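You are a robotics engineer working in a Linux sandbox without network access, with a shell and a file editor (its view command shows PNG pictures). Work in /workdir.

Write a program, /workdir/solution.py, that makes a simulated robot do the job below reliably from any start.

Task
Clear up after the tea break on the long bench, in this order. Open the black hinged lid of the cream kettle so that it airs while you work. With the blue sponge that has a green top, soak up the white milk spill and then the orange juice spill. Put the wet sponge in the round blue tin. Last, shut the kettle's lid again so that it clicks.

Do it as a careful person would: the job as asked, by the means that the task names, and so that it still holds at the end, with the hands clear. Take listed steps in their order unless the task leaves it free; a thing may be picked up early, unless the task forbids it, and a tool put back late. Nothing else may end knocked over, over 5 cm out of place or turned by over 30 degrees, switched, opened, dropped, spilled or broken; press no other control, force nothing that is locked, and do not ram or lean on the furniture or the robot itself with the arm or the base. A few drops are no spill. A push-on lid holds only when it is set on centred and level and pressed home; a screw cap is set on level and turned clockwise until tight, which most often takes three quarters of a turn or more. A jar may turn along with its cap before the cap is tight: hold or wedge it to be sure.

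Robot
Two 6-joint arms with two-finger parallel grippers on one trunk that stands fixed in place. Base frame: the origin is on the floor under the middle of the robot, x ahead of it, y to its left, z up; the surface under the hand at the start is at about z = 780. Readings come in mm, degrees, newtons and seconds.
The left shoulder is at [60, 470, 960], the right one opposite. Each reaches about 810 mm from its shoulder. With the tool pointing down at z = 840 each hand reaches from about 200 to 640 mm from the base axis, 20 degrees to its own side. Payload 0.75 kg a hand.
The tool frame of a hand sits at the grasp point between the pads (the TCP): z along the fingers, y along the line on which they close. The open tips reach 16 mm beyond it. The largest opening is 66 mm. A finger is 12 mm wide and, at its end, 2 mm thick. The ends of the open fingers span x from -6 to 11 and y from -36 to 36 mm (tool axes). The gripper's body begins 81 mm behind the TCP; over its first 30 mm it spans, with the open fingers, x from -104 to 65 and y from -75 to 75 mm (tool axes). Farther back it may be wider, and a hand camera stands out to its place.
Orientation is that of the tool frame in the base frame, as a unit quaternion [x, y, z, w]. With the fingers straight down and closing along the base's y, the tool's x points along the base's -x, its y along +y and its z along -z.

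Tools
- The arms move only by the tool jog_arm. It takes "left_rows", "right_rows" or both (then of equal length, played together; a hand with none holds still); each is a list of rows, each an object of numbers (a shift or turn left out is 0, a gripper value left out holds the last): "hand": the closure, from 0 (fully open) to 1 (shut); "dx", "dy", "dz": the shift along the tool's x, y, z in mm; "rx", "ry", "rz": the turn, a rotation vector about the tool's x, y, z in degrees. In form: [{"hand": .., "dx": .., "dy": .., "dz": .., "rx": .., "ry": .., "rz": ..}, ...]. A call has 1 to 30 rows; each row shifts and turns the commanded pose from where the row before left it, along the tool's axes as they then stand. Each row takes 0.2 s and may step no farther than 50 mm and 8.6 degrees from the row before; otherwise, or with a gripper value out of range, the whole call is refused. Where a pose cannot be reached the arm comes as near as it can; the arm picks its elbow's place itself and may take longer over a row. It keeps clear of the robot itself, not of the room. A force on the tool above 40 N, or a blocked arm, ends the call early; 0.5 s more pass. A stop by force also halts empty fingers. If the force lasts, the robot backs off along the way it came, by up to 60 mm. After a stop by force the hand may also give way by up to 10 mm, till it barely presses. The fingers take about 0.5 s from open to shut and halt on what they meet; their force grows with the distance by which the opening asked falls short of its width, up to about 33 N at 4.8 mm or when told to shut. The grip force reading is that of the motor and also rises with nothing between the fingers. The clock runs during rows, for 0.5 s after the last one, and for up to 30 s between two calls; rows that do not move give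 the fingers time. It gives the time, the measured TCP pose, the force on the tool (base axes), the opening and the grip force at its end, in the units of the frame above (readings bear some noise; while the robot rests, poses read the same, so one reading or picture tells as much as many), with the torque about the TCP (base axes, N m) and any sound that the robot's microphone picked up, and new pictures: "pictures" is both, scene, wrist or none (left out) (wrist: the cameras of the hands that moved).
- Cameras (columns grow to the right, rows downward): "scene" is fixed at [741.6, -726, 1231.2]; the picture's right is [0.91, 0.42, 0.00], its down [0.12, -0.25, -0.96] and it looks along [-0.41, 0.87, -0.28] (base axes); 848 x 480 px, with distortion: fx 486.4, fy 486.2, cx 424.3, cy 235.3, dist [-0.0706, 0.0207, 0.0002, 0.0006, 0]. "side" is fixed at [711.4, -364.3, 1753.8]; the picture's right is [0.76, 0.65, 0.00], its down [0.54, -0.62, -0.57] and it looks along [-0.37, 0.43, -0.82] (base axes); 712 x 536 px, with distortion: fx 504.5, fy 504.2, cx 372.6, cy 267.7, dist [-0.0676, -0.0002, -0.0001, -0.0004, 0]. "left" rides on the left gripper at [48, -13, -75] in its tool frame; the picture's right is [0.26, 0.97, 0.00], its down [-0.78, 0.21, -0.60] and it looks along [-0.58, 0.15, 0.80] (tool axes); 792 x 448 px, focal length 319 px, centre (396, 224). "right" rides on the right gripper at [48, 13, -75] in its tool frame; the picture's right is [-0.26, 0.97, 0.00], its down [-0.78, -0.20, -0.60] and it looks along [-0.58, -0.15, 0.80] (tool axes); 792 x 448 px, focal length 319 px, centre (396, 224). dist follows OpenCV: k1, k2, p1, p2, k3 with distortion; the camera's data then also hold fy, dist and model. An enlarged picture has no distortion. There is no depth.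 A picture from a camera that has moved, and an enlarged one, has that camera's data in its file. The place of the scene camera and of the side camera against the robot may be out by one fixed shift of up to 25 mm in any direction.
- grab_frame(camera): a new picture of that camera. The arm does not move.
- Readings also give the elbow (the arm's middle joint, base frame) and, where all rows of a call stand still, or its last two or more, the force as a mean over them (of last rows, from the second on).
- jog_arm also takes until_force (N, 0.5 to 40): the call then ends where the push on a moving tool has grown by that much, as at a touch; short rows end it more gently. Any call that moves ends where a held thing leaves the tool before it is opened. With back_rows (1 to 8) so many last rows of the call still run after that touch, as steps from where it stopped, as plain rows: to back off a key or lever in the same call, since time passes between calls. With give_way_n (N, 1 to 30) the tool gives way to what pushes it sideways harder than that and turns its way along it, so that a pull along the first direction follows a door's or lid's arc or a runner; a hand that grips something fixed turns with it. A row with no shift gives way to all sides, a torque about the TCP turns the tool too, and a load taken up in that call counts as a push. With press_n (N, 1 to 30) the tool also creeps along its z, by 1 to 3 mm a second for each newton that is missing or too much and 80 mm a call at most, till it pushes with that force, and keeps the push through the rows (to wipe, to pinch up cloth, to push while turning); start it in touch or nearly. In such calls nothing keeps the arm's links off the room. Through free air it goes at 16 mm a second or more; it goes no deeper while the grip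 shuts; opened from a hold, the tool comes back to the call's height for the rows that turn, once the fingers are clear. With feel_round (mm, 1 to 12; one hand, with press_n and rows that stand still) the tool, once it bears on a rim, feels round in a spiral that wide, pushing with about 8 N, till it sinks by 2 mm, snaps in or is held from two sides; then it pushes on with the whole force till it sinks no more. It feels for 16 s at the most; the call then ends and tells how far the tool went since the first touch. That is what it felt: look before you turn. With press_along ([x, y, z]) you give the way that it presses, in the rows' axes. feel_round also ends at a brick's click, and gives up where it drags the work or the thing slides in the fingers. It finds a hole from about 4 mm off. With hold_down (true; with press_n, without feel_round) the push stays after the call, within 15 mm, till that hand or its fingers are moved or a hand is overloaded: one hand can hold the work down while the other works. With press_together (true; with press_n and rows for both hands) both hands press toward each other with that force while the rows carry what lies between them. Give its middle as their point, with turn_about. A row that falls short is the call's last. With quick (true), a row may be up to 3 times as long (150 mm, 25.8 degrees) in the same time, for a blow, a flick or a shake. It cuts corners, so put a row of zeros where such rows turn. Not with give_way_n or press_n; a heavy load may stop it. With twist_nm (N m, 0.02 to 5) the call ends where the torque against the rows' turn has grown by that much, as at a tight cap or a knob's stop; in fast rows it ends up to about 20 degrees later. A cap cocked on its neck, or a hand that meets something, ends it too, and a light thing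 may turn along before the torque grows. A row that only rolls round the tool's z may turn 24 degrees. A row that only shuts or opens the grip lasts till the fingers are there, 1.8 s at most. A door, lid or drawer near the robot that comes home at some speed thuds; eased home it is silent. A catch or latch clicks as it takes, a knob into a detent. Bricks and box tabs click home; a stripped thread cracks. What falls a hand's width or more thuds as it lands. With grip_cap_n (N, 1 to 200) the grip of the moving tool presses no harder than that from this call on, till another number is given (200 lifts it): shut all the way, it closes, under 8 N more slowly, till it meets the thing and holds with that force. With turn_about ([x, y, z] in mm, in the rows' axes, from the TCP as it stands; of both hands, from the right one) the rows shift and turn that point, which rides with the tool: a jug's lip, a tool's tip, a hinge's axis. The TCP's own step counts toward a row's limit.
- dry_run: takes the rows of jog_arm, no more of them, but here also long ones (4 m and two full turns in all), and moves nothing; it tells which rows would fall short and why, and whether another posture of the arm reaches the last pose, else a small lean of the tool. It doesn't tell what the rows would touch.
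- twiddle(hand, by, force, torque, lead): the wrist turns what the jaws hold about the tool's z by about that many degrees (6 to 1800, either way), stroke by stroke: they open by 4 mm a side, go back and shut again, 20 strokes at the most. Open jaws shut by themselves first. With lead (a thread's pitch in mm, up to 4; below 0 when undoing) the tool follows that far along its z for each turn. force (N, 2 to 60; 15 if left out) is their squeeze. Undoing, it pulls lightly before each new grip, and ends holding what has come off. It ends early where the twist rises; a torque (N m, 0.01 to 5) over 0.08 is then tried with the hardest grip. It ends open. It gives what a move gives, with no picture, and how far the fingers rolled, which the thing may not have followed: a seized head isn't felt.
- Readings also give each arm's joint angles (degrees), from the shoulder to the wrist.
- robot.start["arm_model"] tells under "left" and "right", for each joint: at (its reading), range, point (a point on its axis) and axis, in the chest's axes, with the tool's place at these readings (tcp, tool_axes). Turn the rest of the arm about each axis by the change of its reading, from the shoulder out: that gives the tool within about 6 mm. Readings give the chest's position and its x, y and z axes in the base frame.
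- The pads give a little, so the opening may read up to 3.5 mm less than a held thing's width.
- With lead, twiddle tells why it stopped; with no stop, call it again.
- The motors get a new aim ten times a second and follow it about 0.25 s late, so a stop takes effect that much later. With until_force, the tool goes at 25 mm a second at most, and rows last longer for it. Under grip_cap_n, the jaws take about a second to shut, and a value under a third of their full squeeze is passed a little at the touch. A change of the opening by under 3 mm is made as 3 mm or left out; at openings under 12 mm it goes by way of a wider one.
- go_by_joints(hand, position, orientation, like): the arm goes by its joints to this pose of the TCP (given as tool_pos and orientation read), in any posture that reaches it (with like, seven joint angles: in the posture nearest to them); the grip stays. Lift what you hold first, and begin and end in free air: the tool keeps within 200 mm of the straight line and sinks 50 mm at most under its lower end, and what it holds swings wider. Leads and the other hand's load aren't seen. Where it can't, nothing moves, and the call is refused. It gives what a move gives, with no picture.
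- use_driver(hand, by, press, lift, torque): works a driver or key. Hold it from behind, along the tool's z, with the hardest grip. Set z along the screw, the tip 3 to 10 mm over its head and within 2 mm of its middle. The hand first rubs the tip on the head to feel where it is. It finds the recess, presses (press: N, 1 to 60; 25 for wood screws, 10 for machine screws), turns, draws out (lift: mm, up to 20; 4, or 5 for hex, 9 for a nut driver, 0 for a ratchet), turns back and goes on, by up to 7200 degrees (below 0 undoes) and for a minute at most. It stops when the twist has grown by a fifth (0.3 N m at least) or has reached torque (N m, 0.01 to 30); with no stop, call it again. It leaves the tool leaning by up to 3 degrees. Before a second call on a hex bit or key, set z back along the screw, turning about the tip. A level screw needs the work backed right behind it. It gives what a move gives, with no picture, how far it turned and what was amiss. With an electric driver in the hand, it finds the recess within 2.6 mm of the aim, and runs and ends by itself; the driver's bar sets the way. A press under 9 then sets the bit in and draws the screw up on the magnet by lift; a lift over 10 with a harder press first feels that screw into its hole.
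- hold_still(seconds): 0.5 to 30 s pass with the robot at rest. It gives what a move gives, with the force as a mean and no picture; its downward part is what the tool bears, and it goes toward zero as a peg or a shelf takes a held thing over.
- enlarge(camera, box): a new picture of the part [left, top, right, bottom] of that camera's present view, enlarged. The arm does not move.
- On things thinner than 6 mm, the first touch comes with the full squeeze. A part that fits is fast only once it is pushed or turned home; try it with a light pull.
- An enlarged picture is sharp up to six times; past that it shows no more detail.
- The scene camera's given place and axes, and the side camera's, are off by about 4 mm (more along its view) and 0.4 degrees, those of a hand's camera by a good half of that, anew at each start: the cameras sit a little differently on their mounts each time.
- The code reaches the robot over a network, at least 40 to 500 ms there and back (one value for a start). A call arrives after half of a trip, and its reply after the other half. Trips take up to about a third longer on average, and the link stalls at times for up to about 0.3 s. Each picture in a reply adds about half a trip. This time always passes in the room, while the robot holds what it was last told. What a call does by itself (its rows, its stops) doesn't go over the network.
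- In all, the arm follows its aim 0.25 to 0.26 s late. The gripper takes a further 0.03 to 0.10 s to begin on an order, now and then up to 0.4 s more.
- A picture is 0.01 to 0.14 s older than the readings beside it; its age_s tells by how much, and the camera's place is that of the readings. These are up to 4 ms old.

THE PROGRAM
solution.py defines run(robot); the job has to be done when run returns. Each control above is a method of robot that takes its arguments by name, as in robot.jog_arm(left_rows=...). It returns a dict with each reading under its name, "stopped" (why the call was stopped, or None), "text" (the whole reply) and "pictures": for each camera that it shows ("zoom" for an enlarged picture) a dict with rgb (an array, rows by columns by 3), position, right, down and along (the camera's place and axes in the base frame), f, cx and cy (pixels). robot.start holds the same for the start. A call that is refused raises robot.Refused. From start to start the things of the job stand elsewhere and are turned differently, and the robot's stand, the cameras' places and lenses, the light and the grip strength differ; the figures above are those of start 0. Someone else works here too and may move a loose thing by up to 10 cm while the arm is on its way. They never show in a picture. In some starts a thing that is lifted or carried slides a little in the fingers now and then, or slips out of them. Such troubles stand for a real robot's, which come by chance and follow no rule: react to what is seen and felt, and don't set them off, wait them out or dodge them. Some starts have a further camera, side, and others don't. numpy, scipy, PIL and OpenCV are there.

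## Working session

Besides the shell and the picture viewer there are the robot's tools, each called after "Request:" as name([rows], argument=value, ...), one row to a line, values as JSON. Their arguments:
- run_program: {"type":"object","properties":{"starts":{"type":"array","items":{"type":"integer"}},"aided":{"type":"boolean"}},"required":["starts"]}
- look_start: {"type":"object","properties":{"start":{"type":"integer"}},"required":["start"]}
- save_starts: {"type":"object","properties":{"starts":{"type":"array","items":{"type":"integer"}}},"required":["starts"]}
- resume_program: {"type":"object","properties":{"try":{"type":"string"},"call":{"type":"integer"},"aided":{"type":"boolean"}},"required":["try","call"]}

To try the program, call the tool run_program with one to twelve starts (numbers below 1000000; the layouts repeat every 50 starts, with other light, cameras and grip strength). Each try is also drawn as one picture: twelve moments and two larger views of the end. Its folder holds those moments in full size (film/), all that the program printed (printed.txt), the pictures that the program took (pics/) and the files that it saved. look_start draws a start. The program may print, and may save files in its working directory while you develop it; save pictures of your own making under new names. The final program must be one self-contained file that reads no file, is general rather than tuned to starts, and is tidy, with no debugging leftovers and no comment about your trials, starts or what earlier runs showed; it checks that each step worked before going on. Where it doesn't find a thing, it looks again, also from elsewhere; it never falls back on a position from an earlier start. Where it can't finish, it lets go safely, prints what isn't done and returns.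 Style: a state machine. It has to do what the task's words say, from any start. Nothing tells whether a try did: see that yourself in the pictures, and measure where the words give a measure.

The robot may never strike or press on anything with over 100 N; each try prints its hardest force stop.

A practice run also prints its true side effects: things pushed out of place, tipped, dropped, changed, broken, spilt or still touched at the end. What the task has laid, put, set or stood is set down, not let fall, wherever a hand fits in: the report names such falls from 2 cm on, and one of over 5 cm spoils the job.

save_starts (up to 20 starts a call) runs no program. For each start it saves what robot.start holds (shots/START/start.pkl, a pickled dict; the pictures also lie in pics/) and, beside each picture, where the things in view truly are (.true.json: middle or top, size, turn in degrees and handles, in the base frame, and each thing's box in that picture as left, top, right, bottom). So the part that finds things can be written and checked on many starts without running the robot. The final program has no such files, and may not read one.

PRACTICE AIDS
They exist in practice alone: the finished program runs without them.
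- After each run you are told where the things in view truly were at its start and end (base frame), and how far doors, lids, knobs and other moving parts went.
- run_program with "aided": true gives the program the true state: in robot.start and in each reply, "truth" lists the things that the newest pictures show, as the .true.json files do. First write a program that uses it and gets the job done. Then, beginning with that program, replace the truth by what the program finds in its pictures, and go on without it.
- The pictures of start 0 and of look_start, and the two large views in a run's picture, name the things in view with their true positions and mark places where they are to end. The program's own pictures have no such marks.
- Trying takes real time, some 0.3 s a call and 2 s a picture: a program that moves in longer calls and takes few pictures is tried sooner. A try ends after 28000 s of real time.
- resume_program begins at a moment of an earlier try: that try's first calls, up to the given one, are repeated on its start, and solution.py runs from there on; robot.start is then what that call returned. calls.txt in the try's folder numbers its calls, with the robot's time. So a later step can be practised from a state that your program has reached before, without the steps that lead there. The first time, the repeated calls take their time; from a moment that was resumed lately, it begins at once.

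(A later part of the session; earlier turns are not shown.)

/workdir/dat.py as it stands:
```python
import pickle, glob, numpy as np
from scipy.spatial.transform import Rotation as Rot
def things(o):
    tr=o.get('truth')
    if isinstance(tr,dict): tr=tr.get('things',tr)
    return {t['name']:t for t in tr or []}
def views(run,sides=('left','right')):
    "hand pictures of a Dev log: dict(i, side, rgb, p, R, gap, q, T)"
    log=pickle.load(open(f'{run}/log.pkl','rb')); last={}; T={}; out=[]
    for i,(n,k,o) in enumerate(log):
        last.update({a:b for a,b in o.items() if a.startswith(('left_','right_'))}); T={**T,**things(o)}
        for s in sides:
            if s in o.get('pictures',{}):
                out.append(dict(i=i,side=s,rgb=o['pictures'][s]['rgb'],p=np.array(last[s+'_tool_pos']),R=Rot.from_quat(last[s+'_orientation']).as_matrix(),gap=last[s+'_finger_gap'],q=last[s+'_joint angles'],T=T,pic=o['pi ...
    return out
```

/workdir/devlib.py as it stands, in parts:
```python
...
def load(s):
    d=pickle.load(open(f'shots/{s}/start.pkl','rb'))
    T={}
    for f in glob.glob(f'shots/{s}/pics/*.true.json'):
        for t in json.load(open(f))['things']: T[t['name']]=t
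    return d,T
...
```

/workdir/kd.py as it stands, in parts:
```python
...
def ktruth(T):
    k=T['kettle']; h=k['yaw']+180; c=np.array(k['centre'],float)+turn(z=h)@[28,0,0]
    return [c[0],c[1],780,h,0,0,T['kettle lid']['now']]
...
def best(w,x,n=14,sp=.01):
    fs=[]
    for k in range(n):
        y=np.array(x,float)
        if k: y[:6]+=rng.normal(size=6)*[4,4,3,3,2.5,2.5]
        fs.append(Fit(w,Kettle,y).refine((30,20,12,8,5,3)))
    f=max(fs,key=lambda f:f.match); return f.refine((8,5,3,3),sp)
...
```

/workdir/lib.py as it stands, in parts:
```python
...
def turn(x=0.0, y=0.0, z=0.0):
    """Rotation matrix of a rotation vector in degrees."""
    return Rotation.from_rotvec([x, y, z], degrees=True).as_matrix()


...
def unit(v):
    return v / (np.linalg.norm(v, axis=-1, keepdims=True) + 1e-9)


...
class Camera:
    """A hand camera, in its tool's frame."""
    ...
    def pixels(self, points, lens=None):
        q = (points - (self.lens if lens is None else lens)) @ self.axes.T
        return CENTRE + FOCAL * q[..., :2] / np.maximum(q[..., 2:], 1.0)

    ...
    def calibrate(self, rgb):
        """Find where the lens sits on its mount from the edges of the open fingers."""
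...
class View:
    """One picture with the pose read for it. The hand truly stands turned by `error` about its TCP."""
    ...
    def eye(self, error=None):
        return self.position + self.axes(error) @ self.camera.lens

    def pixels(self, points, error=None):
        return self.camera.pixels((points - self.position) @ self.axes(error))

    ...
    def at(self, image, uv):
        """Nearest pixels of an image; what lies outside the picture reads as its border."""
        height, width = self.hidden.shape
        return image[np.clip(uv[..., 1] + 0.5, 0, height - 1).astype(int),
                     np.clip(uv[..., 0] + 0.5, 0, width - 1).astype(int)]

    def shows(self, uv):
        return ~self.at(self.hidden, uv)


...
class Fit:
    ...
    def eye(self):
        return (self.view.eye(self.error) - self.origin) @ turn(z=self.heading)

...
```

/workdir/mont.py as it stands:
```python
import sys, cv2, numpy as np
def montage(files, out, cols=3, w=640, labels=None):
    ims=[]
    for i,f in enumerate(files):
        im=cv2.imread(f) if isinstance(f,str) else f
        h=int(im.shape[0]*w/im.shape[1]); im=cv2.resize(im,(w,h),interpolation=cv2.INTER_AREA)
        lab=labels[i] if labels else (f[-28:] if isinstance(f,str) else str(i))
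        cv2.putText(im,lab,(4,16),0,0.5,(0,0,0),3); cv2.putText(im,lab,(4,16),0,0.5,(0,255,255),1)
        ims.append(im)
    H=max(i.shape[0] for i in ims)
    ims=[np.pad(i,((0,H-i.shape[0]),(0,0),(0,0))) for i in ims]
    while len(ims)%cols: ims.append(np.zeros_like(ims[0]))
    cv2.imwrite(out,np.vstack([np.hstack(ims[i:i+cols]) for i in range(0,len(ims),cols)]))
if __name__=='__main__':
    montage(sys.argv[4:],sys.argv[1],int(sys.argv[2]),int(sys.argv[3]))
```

View /workdir/v/a.png

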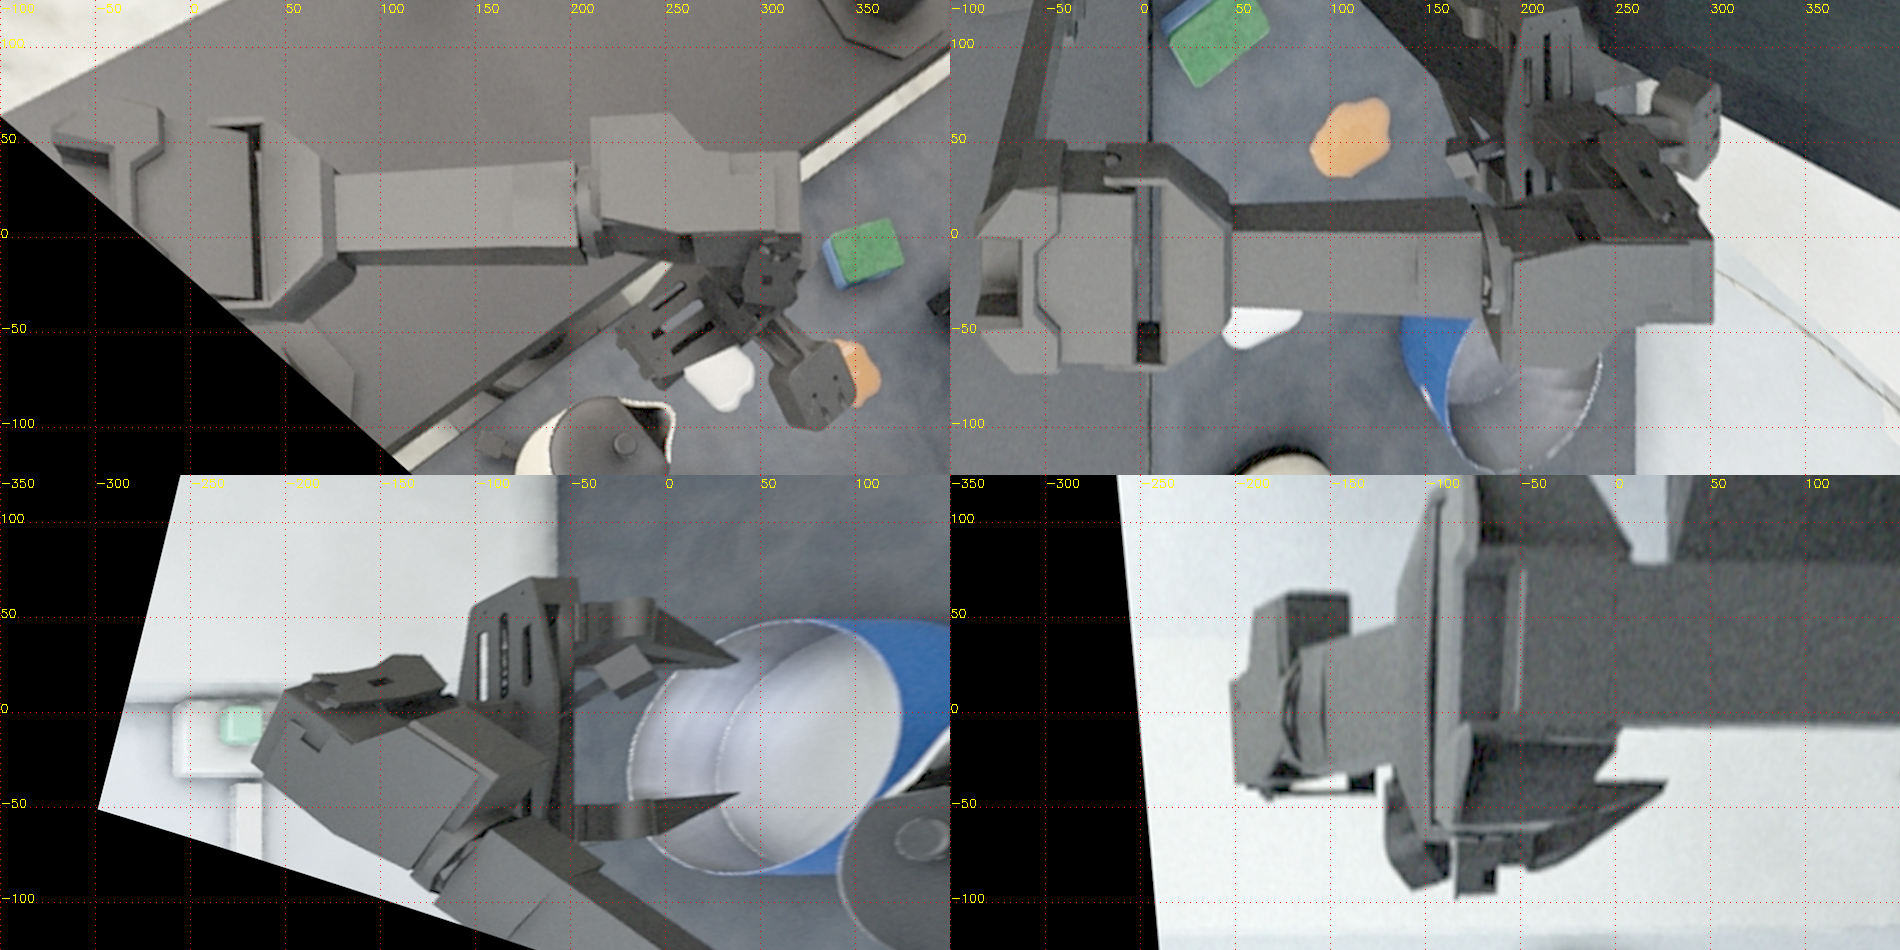

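```bash
cd /workdir && cat > sv.py <<'EOF'
from kd import *
from devlib import load
def sview(s,side):
    d,T=load(s); rgb=d['pictures'][side]['rgb']; cam=Camera(side); cam.calibrate(rgb)
    return View(cam,rgb,np.array(d[side+'_tool_pos']),Rot.from_quat(d[side+'_orientation']).as_matrix(),66),rgb,T
EOF
python - <<'EOF'
from sv import *
import pickle
out={}; rows=[]
for s in range(40):
    w,rgb,T=sview(s,'right'); x=ktruth(T); f=best(w,x,10); out[s]=f.state
    E=np.array([f.state[4],f.state[5],0]); 
    def col(P): 
        uv=w.pixels(np.array(P,float),E); 
        return w.at(w.rgb,uv) if w.shows(uv) else np.full(3,np.nan)
    K=f.origin; d=unit((w.eye()-K)*[1,1,0]); d=turn(z=35)@d
    Z=turn(z=f.heading-90)
    t=np.array(T['biscuit tin']['centre'])-np.array(x[:3]); dt=unit((w.eye()-K-Z@t)*[1,1,0])
    c=[col(K+d*73+[0,0,60]),col(K+Z@[0,-20,205]),col(K+Z@[0,230,0]),col(K+Z@[105,380,0]),col(K+Z@[100,130,0]),col(K+Z@t+dt*88)]
    print(s,(f.state-x)[:6],'%.2f'%f.match,f.count,*[np.nan_to_num(a).astype(int) for a in c])
pickle.dump(out,open('kfits.pkl','wb'))
EOF
```

```text
0 [ 8.2  7.7  2.1  3.7  1.7 -0.3] 0.82 180 [219 217 196] [42 47 48] [197 202 203] [160 108  66] [48 54 61] [ 12  44 107]
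1 [-6.   9.1  1.  -6.7 -1.   2.2] 0.81 210 [65 69 69] [53 56 58] [192 195 190] [162 110  67] [47 54 59] [ 14  48 112]
2 [ 8.5 11.5  1.6  3.3  2.   1.9] 0.79 175 [140 133 117] [38 39 43] [188 185 184] [0 0 0] [41 46 52] [ 22  49 102]
3 [-2.4  5.1  2.8  0.2 -3.5 -2.2] 0.73 211 [165 174 169] [57 60 60] [206 206 197] [191 128  74] [57 64 67] [0 0 0]
4 [ 2.5 -1.6  4.1 -6.   0.4  0.5] 0.74 180 [24 31 32] [0 0 0] [200 207 201] [0 0 0] [42 49 54] [ 17  50 108]
5 [-0.3  7.7  3.   0.4  0.8  0.4] 0.81 204 [204 195 166] [36 39 41] [188 187 181] [161 102  58] [42 46 53] [ 8 34 81]
6 [ 1.1  0.8  4.   0.  -4.1 -4. ] 0.80 201 [0 0 0] [56 58 61] [0 0 0] [181 119  70] [62 68 74] [13 42 95]
7 [-3.7  6.5  1.4 -1.6 -1.9 -0.6] 0.80 201 [209 214 196] [42 46 48] [172 184 185] [136  95  57] [38 46 53] [14 41 95]
8 [ 3.   1.8  1.5  1.9  1.1 -2.5] 0.82 203 [0 0 0] [53 57 64] [0 0 0] [179 121  78] [58 66 77] [ 16  47 114]
9 [ 4.4 -2.1  4.7  0.9  1.1 -1.6] 0.81 195 [242 234 213] [53 56 60] [221 221 219] [194 130  77] [57 63 71] [ 18  55 123]
10 [ 2.2  6.5 -0.6 -0.8 -0.1  0.2] 0.74 212 [167 164 143] [36 40 43] [161 166 165] [137  91  56] [40 46 52] [12 39 91]
11 [ 0.2  1.6  4.9 -6.6  0.5  0.3] 0.74 216 [225 222 205] [54 57 59] [233 238 238] [181 121  72] [61 68 75] [ 18  48 111]
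12 [-2.1  7.6  0.7 -1.2  0.1  0.3] 0.82 210 [222 228 213] [54 62 65] [205 217 220] [167 121  76] [53 64 73] [16 42 95]
13 [6.2 1.6 4.2 1.9 2.7 0.4] 0.80 208 [202 205 185] [40 46 48] [179 192 192] [150 104  62] [42 51 57] [12 38 89]
14 [13.2  0.   1.8 -3.1  2.3 -2.4] 0.64 198 [246 238 213] [40 43 47] [231 236 234] [0 0 0] [43 50 60] [ 16  53 126]
15 [-0.3 10.2  1.5 -1.6 -0.1  2.6] 0.82 207 [181 181 162] [37 42 47] [166 174 175] [141  99  62] [38 46 55] [11 39 93]
16 [ 0.5  5.8  0.4 -2.2 -0.5 -0.4] 0.74 199 [218 219 204] [40 45 49] [196 207 211] [163 114  71] [0 0 0] [0 0 0]
17 [-39.8  13.3   3.1 -12.7   6.5   7.9] 0.38 224 [156 162 160] [49 56 62] [63 74 88] [0 0 0] [47 57 70] [ 21  55 133]
18 [ 2.1  3.9  5.   0.7  1.  -0. ] 0.83 206 [209 205 187] [46 50 54] [192 197 197] [163 109  67] [46 52 61] [13 39 94]
19 [ 2.   2.5  0.6 -0.6  0.4 -1.5] 0.78 204 [221 215 190] [51 54 56] [211 213 208] [185 126  76] [55 61 68] [0 0 0]
20 [ 1.1 -1.2  2.1 -1.2  2.2 -1.7] 0.86 186 [228 219 199] [41 41 44] [218 215 213] [0 0 0] [48 55 62] [27 46 96]
21 [ 1.6 12.6  1.3  0.5  0.9  2.5] 0.83 175 [192 192 174] [32 37 40] [183 192 194] [0 0 0] [36 43 53] [ 11  43 102]
22 [-3.2 10.   2.2 -1.4  0.1  1.7] 0.85 199 [227 222 197] [38 41 44] [220 224 223] [0 0 0] [45 51 58] [15 41 93]
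23 [ 6.2 -2.7  0.9 -1.7  4.1  0.4] 0.84 188 [187 186 171] [34 38 42] [176 184 186] [0 0 0] [44 51 58] [13 40 98]
24 [ 4.2 -3.3  2.8 -1.   3.1 -1.1] 0.84 177 [215 215 184] [34 39 40] [208 217 211] [0 0 0] [45 53 58] [13 40 90]
25 [ 0.5  2.6  2.7  1.3 -0.4 -3.3] 0.79 195 [226 222 195] [51 55 56] [0 0 0] [184 125  73] [58 64 70] [0 0 0]
26 [-3.  11.1  2.  -0.2 -0.5  1.2] 0.84 205 [226 223 201] [36 39 43] [215 221 222] [0 0 0] [45 51 60] [13 41 94]
27 [1.1 7.4 2.6 0.9 0.5 0.6] 0.81 201 [193 188 162] [37 40 40] [186 189 181] [157 104  59] [0 0 0] [ 7 30 70]
28 [ 4.5 -6.5  4.6  1.5  1.9 -5.2] 0.86 181 [210 211 197] [31 36 40] [206 216 222] [169 117  73] [38 45 57] [ 13  47 115]
29 [ 0.2 11.7  4.9  3.4 -0.   0.1] 0.78 199 [194 192 166] [35 38 39] [179 184 179] [149  98  56] [0 0 0] [11 38 87]
30 [ 3.9 -2.1  3.6 -5.2  0.4  0.2] 0.77 206 [219 224 210] [33 39 43] [0 0 0] [0 0 0] [42 52 61] [37 42 44]
31 [ 1.4  0.   3.6  1.   0.9 -2. ] 0.80 189 [202 208 205] [37 41 46] [0 0 0] [155 107  68] [51 61 71] [ 10  38 101]
32 [ 9.2  4.8  4.3 -2.2 -2.3 -2.9] 0.74 202 [183 188 173] [32 38 40] [173 185 187] [0 0 0] [22 29 36] [ 15  48 110]
33 [ 3.9  2.1  0.7  0.9  3.6 -0.1] 0.82 193 [214 209 191] [37 40 43] [201 205 207] [163 109  67] [0 0 0] [ 17  45 103]
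34 [ 1.1  4.7  0.6 -1.3  0.   0.2] 0.81 206 [152 163 165] [47 52 54] [179 184 183] [152 103  62] [31 36 43] [ 7 32 80]
35 [ 8.2 -3.   1.8 -1.3  2.9 -0.5] 0.76 194 [60 63 64] [39 42 46] [172 176 182] [146  99  63] [38 44 55] [11 36 91]
36 [ 1.4 10.1  0.2 -0.7 -2.7 -0.3] 0.77 202 [105 104  95] [53 57 58] [189 190 189] [154 103  61] [37 42 49] [0 0 0]
37 [-1.2  9.8  0.1 -2.3 -1.1  1.1] 0.78 208 [203 200 173] [51 56 55] [192 196 185] [171 119  67] [26 31 35] [18 47 98]
38 [-2.6  0.8  6.3  0.4  0.5 -1.6] 0.81 199 [195 194 181] [39 42 46] [191 197 198] [160 110  68] [0 0 0] [59 67 80]
39 [-0.1  0.9  1.8 -1.7 -1.8 -3.5] 0.80 191 [0 0 0] [55 57 59] [209 206 200] [176 115  68] [48 52 58] [20 41 87]
```

```bash
cd /workdir && ls && cat build.sh && cat src/a_head.py src/c_view.py src/d_fit.py
```

```text
an1.py
an2.py
an3.py
an4.py
an5.py
an6.py
armview.py
build.sh
dat.py
devlib.py
exp
gm.py
kcal.py
kd.py
kfits.pkl
lagdat.py
lib.py
lib0.py
mont.py
pics
pr.sh
runs
shots
solution.py
src
start0
summ.py
sv.py
v
#!/bin/bash
cd /workdir; cat src/*.py > lib.py
import cv2
import numpy as np
from scipy.ndimage import gaussian_filter, map_coordinates
from scipy.optimize import least_squares
from scipy.spatial.transform import Rotation

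BENCH = 780.0
UP = np.array([0.0, 0.0, 1.0])
DOWN = np.diag([-1.0, 1.0, -1.0])


# ---------------------------------------------------------------- geometry

def turn(x=0.0, y=0.0, z=0.0):
    """Rotation matrix of a rotation vector in degrees."""
    return Rotation.from_rotvec([x, y, z], degrees=True).as_matrix()


def turn_vector(matrix):
    return Rotation.from_matrix(matrix).as_rotvec(degrees=True)


def unit(v):
    return v / (np.linalg.norm(v, axis=-1, keepdims=True) + 1e-9)


def bearing(v):
    return np.degrees(np.arctan2(v[1], v[0]))


def wrapped(angle, period=360.0):
    return (angle + period / 2) % period - period / 2


def tool_axes(heading, pitch=0.0):
    """Fingers down, then swung toward the heading by pitch; the camera looks toward the heading."""
    return turn(z=heading) @ turn(y=-pitch) @ DOWN


def ring(radius, z, count=72, x=0.0):
    a = np.linspace(0, 2 * np.pi, count, endpoint=False)
    return np.c_[x + radius * np.cos(a), radius * np.sin(a), np.full(count, float(z))]


def rings(profile, count=72, x=0.0):
    return np.vstack([ring(radius, z, count, x) for radius, z in profile])


# ---------------------------------------------------------------- hand cameras

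FOCAL = 319.4
CENTRE = np.array([395.5, 223.5])
LENS = np.array([47.75, 12.7, -75.3])
LENS_AXES = np.array([[-0.256, 0.9666, 0.0], [-0.7756, -0.2054, -0.5969], [-0.577, -0.1528, 0.8023]])
# Sharp edges of the open fingers, as the right camera sees them (tool frame).
FINGER_EDGES = np.array([
    [[8.54, -33.35, 16], [11.27, -41.48, 2]], [[8.13, -32.49, 16], [-0.76, -32.69, 16]],
    [[-2.13, -33.18, 16], [-8.41, -34.39, -6]], [[9.10, 34.57, 16], [13.39, 42.23, -4]],
    [[8.77, 33.52, 16], [-0.50, 33.32, 16]], [[-1.87, 33.57, 16], [-5.45, 34.15, -10]]])
# Convex parts of one finger; y counts from its pad.
FINGER_PARTS = [np.array([[x, y, z] for xs, ys, z in part for x in xs for y in ys]) for part in (
    [((-1.4, 9.1), (0, 1.5), 16), ((-13, 22), (0, 28), -46), ((-13, 22), (0, 33), -58)],
    [((15, 22), (3, 28), -41), ((15, 28), (3, 30), -46), ((15, 31), (3, 32), -52), ((15, 28), (0, 36), -66)])]


class Camera:
    """A hand camera, in its tool's frame."""

    def __init__(self, side):
        self.mirror = np.array([1.0, 1.0 if side == "right" else -1.0, 1.0])
        self.axes = LENS_AXES * self.mirror * np.array([[self.mirror[1]], [1], [1]])
        self.lens = LENS * self.mirror
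        self.evidence = [0.0] * len(FINGER_EDGES)

    def pixels(self, points, lens=None):
        q = (points - (self.lens if lens is None else lens)) @ self.axes.T
        return CENTRE + FOCAL * q[..., :2] / np.maximum(q[..., 2:], 1.0)

    def rays(self, uv):
        uv = np.asarray(uv, float)
        return np.concatenate([(uv - CENTRE) / FOCAL, np.ones(uv.shape[:-1] + (1,))], -1) @ self.axes

    def calibrate(self, rgb):
        """Find where the lens sits on its mount from the edges of the open fingers."""
        tone = np.log(rgb.astype(np.float32) + 12)
        gx, gy = (gaussian_filter(tone, (1, 1, 0), order=o) for o in ((0, 1, 0), (1, 0, 0)))
        edges = FINGER_EDGES * self.mirror
        for i, (a, b) in enumerate(edges):
            along = unit(self.pixels(b) - self.pixels(a))
            self.evidence[i] = self.evidence[i] + np.sqrt(np.linalg.norm(gy * along[0] - gx * along[1], axis=-1))
        lens = LENS * self.mirror
        for span, step, order in ((8, 0.8, 1), (1, 0.125, 3)):
            steps = np.arange(-span, span + 0.01, step)
            tries = lens + np.stack(np.meshgrid(steps, steps, steps), -1).reshape(-1, 3)
            score = 0
            for evidence, (a, b) in zip(self.evidence, edges):
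                uv = self.pixels(np.linspace(a, b, 14), tries[:, None])
                score = score + map_coordinates(evidence, [uv[..., 1], uv[..., 0]], order=order).mean(1)
            lens = tries[np.argmax(score)]
        self.lens = lens

    def fingers(self, shape, gap):
        mask = np.zeros(shape[:2], np.uint8)
        for part in FINGER_PARTS:
            for side in (1, -1):
                uv = self.pixels((part + [0, gap / 2, 0]) * [1, side, 1])
                cv2.fillConvexPoly(mask, cv2.convexHull(np.int32(np.round(uv))), 1)
        return cv2.dilate(mask, np.ones((11, 11), np.uint8)) > 0


class View:
    """One picture with the pose read for it. The hand truly stands turned by `error` about its TCP."""

    def __init__(self, camera, rgb, position, axes, gap):
        self.camera, self.position, self.read_axes = camera, position, axes
        self.error = np.zeros(3)
        self.rgb = gaussian_filter(rgb.astype(np.float32), (0.8, 0.8, 0))
        self.tone = np.log(self.rgb + 12)
        self.hidden = camera.fingers(rgb.shape, gap)
        self.hidden[:3] = self.hidden[-3:] = self.hidden[:, :3] = self.hidden[:, -3:] = True

    def axes(self, error=None):
        return turn(*(self.error if error is None else error)) @ self.read_axes

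    def eye(self, error=None):
        return self.position + self.axes(error) @ self.camera.lens

    def pixels(self, points, error=None):
        return self.camera.pixels((points - self.position) @ self.axes(error))

    def on_level(self, uv, z):
        """Where the rays of these pixels meet the height z."""
        rays, eye = self.camera.rays(uv) @ self.axes().T, self.eye()
        return eye + rays * (z - eye[2]) / np.minimum(rays[..., 2:], -0.05)

    def at(self, image, uv):
        """Nearest pixels of an image; what lies outside the picture reads as its border."""
        height, width = self.hidden.shape
        return image[np.clip(uv[..., 1] + 0.5, 0, height - 1).astype(int),
                     np.clip(uv[..., 0] + 0.5, 0, width - 1).astype(int)]

    def shows(self, uv):
        return ~self.at(self.hidden, uv)


# ---------------------------------------------------------------- fitting known shapes to edges

class Fit:
    """A shape's place as one view shows it: x, y, z of its foot, heading, the view's tilt (2), a joint angle."""

    def __init__(self, view, shape, state):
        self.view, self.shape, self.state = view, shape, np.array(state, float)
        self.match, self.count = 0.0, 0

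    origin = property(lambda self: self.state[:3])
    heading = property(lambda self: self.state[3])
    error = property(lambda self: np.array([self.state[4], self.state[5], 0.0]))
    angle = property(lambda self: self.state[6])

    def world(self, points):
        return points @ turn(z=self.heading).T + self.origin

    def pixels(self, points):
        return self.view.pixels(self.world(points), self.error)

    def eye(self):
        return (self.view.eye(self.error) - self.origin) @ turn(z=self.heading)

    def outline(self, points, spacing=5.0):
        """Points along the silhouette of a convex cloud, with their outward normals in the picture."""
        uv = self.pixels(points)
        corners = cv2.convexHull(uv.astype(np.float32), returnPoints=False)[:, 0]
        corners = np.r_[corners, corners[0]]
        travel = np.r_[0, np.cumsum(np.linalg.norm(np.diff(uv[corners], axis=0), axis=1))]
        marks = np.linspace(0, travel[-1], int(np.clip(travel[-1] / spacing, 16, 200)), endpoint=False)
        index = np.minimum(np.searchsorted(travel, marks, side="right"), len(corners) - 1)
        a, b = corners[index - 1], corners[index]
        share = (marks - travel[index - 1]) / (travel[index] - travel[index - 1] + 1e-9)
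        normals = unit((uv[b] - uv[a])[:, ::-1] * [1, -1])
        return points[a] + share[:, None] * (points[b] - points[a]), normals

    def curve(self, points, outward):
        """Normals in the picture of a closed curve, on the side of the given offsets."""
        uv = self.pixels(points)
        normals = unit((np.roll(uv, -1, 0) - np.roll(uv, 1, 0))[:, ::-1] * [1, -1])
        return normals * np.sign(((self.pixels(points + outward) - uv) * normals).sum(1))[:, None]

    def edges(self, reach):
        """The shape's edges in view, each with the offset and strength of the picture's edge next to it."""
        points, normals, polarity, moving = self.shape.edges(self)
        uv = self.pixels(self.shape.posed(points, moving, self.angle))
        keep = self.view.shows(uv)
        points, normals, polarity, moving, uv = (a[keep] for a in (points, normals, polarity, moving, uv))
        offsets = np.arange(-reach - 1, reach + 1.01, 0.5)
        probes = uv[:, None] + offsets[:, None] * normals[:, None]
        sideways = 1.5 * normals[:, None, ::-1] * [1, -1]
        tone = sum(cv2.remap(self.view.tone, (probes + k * sideways).astype(np.float32), None, cv2.INTER_LINEAR,
                             borderMode=cv2.BORDER_REPLICATE) for k in (-1, 0, 1)) / 3
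        drop = (tone[:, :-4] - tone[:, 4:]) / 2
        signed = (drop * polarity[:, None]).sum(-1)
        strength = np.where(polarity.any(1)[:, None], signed, np.linalg.norm(drop, axis=-1))
        strength = np.maximum(strength, 0) * self.view.shows(probes[:, 2:-2])
        offsets = offsets[2:-2]
        peak = (strength >= np.roll(strength, 1, 1)) & (strength >= np.roll(strength, -1, 1))
        peak[:, [0, -1]] = False
        merit = peak * strength / (strength + 0.12) * np.exp(-(offsets / reach) ** 2)
        best, rows = np.clip(merit.argmax(1), 1, len(offsets) - 2), np.arange(len(uv))
        before, top, after = (strength[rows, best + k] for k in (-1, 0, 1))
        found = offsets[best] + 0.25 * np.clip((after - before) / np.maximum(2 * top - before - after, 1e-6), -1, 1)
        weight = np.clip((top * (merit.max(1) > 0) - 0.025) / 0.06, 0, 1)
        return points, moving, normals, uv + found[:, None] * normals, found, weight

    def refine(self, reaches=(24, 18, 12, 8, 5, 3, 3), angle_spread=0.01):
        prior = np.array([*self.state[:2], BENCH, self.heading, 0, 0, self.angle])
        spread = np.array([100, 100, 6, 100, 4, 4, angle_spread])
        for reach in reaches:
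            points, moving, normals, targets, found, weight = self.edges(reach)
            if weight.sum() < 15:
                return self
            scale = 0.3 + reach / 5

            def misses(state):
                uv = Fit(self.view, self.shape, state).pixels(self.shape.posed(points, moving, state[6]))
                return ((uv - targets) * normals).sum(1) / scale

            for _ in range(3):
                miss = misses(self.state)
                slopes = np.stack([(misses(self.state + 0.01 * step) - miss) / 0.01 for step in np.eye(7)], 1)
                trust = 0.4 * weight / (1 + miss ** 2) ** 1.5
                self.state -= np.linalg.solve(slopes.T @ (slopes * trust[:, None]) + np.diag(spread ** -2.0),
                                              slopes.T @ (trust * miss) + (self.state - prior) / spread ** 2)
        return self.rate()

    def rate(self, reach=3, width=1.3):
        *_, found, weight = self.edges(reach)
        self.count = len(found)
        self.match = (weight * np.exp(-(found / width) ** 2 / 2)).sum() / (len(found) + 10)
        return self


class Kettle:
    """Axis at the origin, spout toward +x, heights over the bench."""
    HINGE = np.array([-58.5, 0.0, 199.0])
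    KNOB = np.array([17.0, 0.0, 222.0])
    RIM, LID_FRONT, SPOUT_REST = 196.0, 42.0, 69.0
    P = dict(r_low=78., z_low=22., r_mid=68., r_top=58., z_foot=11., r_foot=76., z_band=192., tip=80., width=18., r_lid=58.5, z_lid=199., dome=10.5, front=42., knob_z=222., knob_r=11.3, knob_x=13.5, knob_h=5., r_band=58.7, band_tip=77.,z_rim=195.5, r_up=62.5)
    CREAM = unit(np.array([1.0, 0.7, 0.0]))

    @classmethod
    def setup(cls):
        P = cls.P
        cls.BODY = rings([(P['r_foot'], P['z_foot']), (P['r_low'], P['z_low']), (P['r_mid'], 90), (P['r_up'], 165)])
        lid = rings([(P['r_lid'] - 1, P['z_lid'] - 1.5), (P['r_lid'], P['z_lid']), (P['r_lid'] - 1.5, P['z_lid'] + 2), (P['r_lid'] * .8, P['z_lid'] + P['dome'] * .55), (P['r_lid'] * .4, P['z_lid'] + P['dome'] * .92)])
        cls.LID = np.minimum(lid, [P['front'], 999, 999])
        cls.HEAD = rings([(P['knob_r'] - 3, P['knob_z'] - P['knob_h']), (P['knob_r'], P['knob_z'] - P['knob_h'] * .35), (P['knob_r'], P['knob_z'] + P['knob_h'] * .35), (P['knob_r'] - 3, P['knob_z'] + P['knob_h'])], 36, P['knob_x'])
        a = np.arange(0, 360, 3.)
        bump = np.exp(-(wrapped(a) / P['width']) ** 2)[:, None]
        cls.BAND = ring(1, 0, 120) * (P['r_top'] + (P['band_tip'] - P['r_top']) * bump) + UP * P['z_band']
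        cls.LIP = ring(1, 0, 120) * (P['r_band'] + (P['tip'] - P['r_band']) * bump) + UP * P['z_rim']

    @classmethod
    def posed(cls, points, moving, angle):
        return np.where(np.reshape(moving, (-1, 1)), (points - cls.HINGE) @ turn(y=-angle).T + cls.HINGE, points)

    @classmethod
    def edges(cls, fit):
        eye = fit.eye()
        lid_eye = cls.posed(eye, True, -fit.angle)[0]

        def clear_of_lid(points):
            points = cls.posed(points, True, -fit.angle)
            share = (cls.HINGE[2] - points[:, 2]) / (lid_eye[2] - points[:, 2])
            cross = points + share[:, None] * (lid_eye - points)
            return (share < 0) | (share > 1) | (np.hypot(*cross[:, :2].T) > 58) | (cross[:, 0] > cls.LID_FRONT + 1)

        parts = []
        points, normals = fit.outline(cls.BODY)
        cross = points + (eye - points) * ((cls.RIM - points[:, 2]) / (eye[2] - points[:, 2]))[:, None]
        beside_rim = np.hypot(*cross[:, :2].T) > 59 + 22 * np.exp(-(bearing(cross.T) / 18) ** 2)
        keep = (points[:, 2] < 160) & clear_of_lid(points) & beside_rim
        parts.append((points[keep], normals[keep], cls.CREAM, False))
        outward = unit(np.cross(np.roll(cls.BAND, -1, 0) - np.roll(cls.BAND, 1, 0), UP))
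        sight = unit(eye - cls.BAND)
        flare = np.clip(np.hypot(*cls.BAND[:, :2].T) - 57, 0, None) / 30
        facing = (sight * outward).sum(1) - flare * sight[:, 2]
        keep = (facing > 0.25) & (cls.BAND[:, 0] > -50)
        parts.append((cls.BAND[keep], fit.curve(cls.BAND, UP)[keep], cls.CREAM, False))
        keep = (facing < 0) & clear_of_lid(cls.LIP)
        parts.append((cls.LIP[keep], fit.curve(cls.LIP, outward)[keep], np.zeros(3), False))
        for cloud in (cls.LID, cls.HEAD):
            points, normals = fit.outline(cls.posed(cloud, True, fit.angle), 4.0)
            keep = clear_of_lid(points) if cloud is cls.HEAD else np.ones(len(points), bool)
            parts.append((cls.posed(points, True, -fit.angle)[keep], normals[keep], np.zeros(3), True))
        return joined(parts)


def joined(parts):
    return (np.vstack([p[0] for p in parts]), np.vstack([p[1] for p in parts]),
            np.vstack([np.tile(p[2], (len(p[0]), 1)) for p in parts]),
            np.concatenate([np.full(len(p[0]), p[3]) for p in parts]))


Kettle.setup()
```

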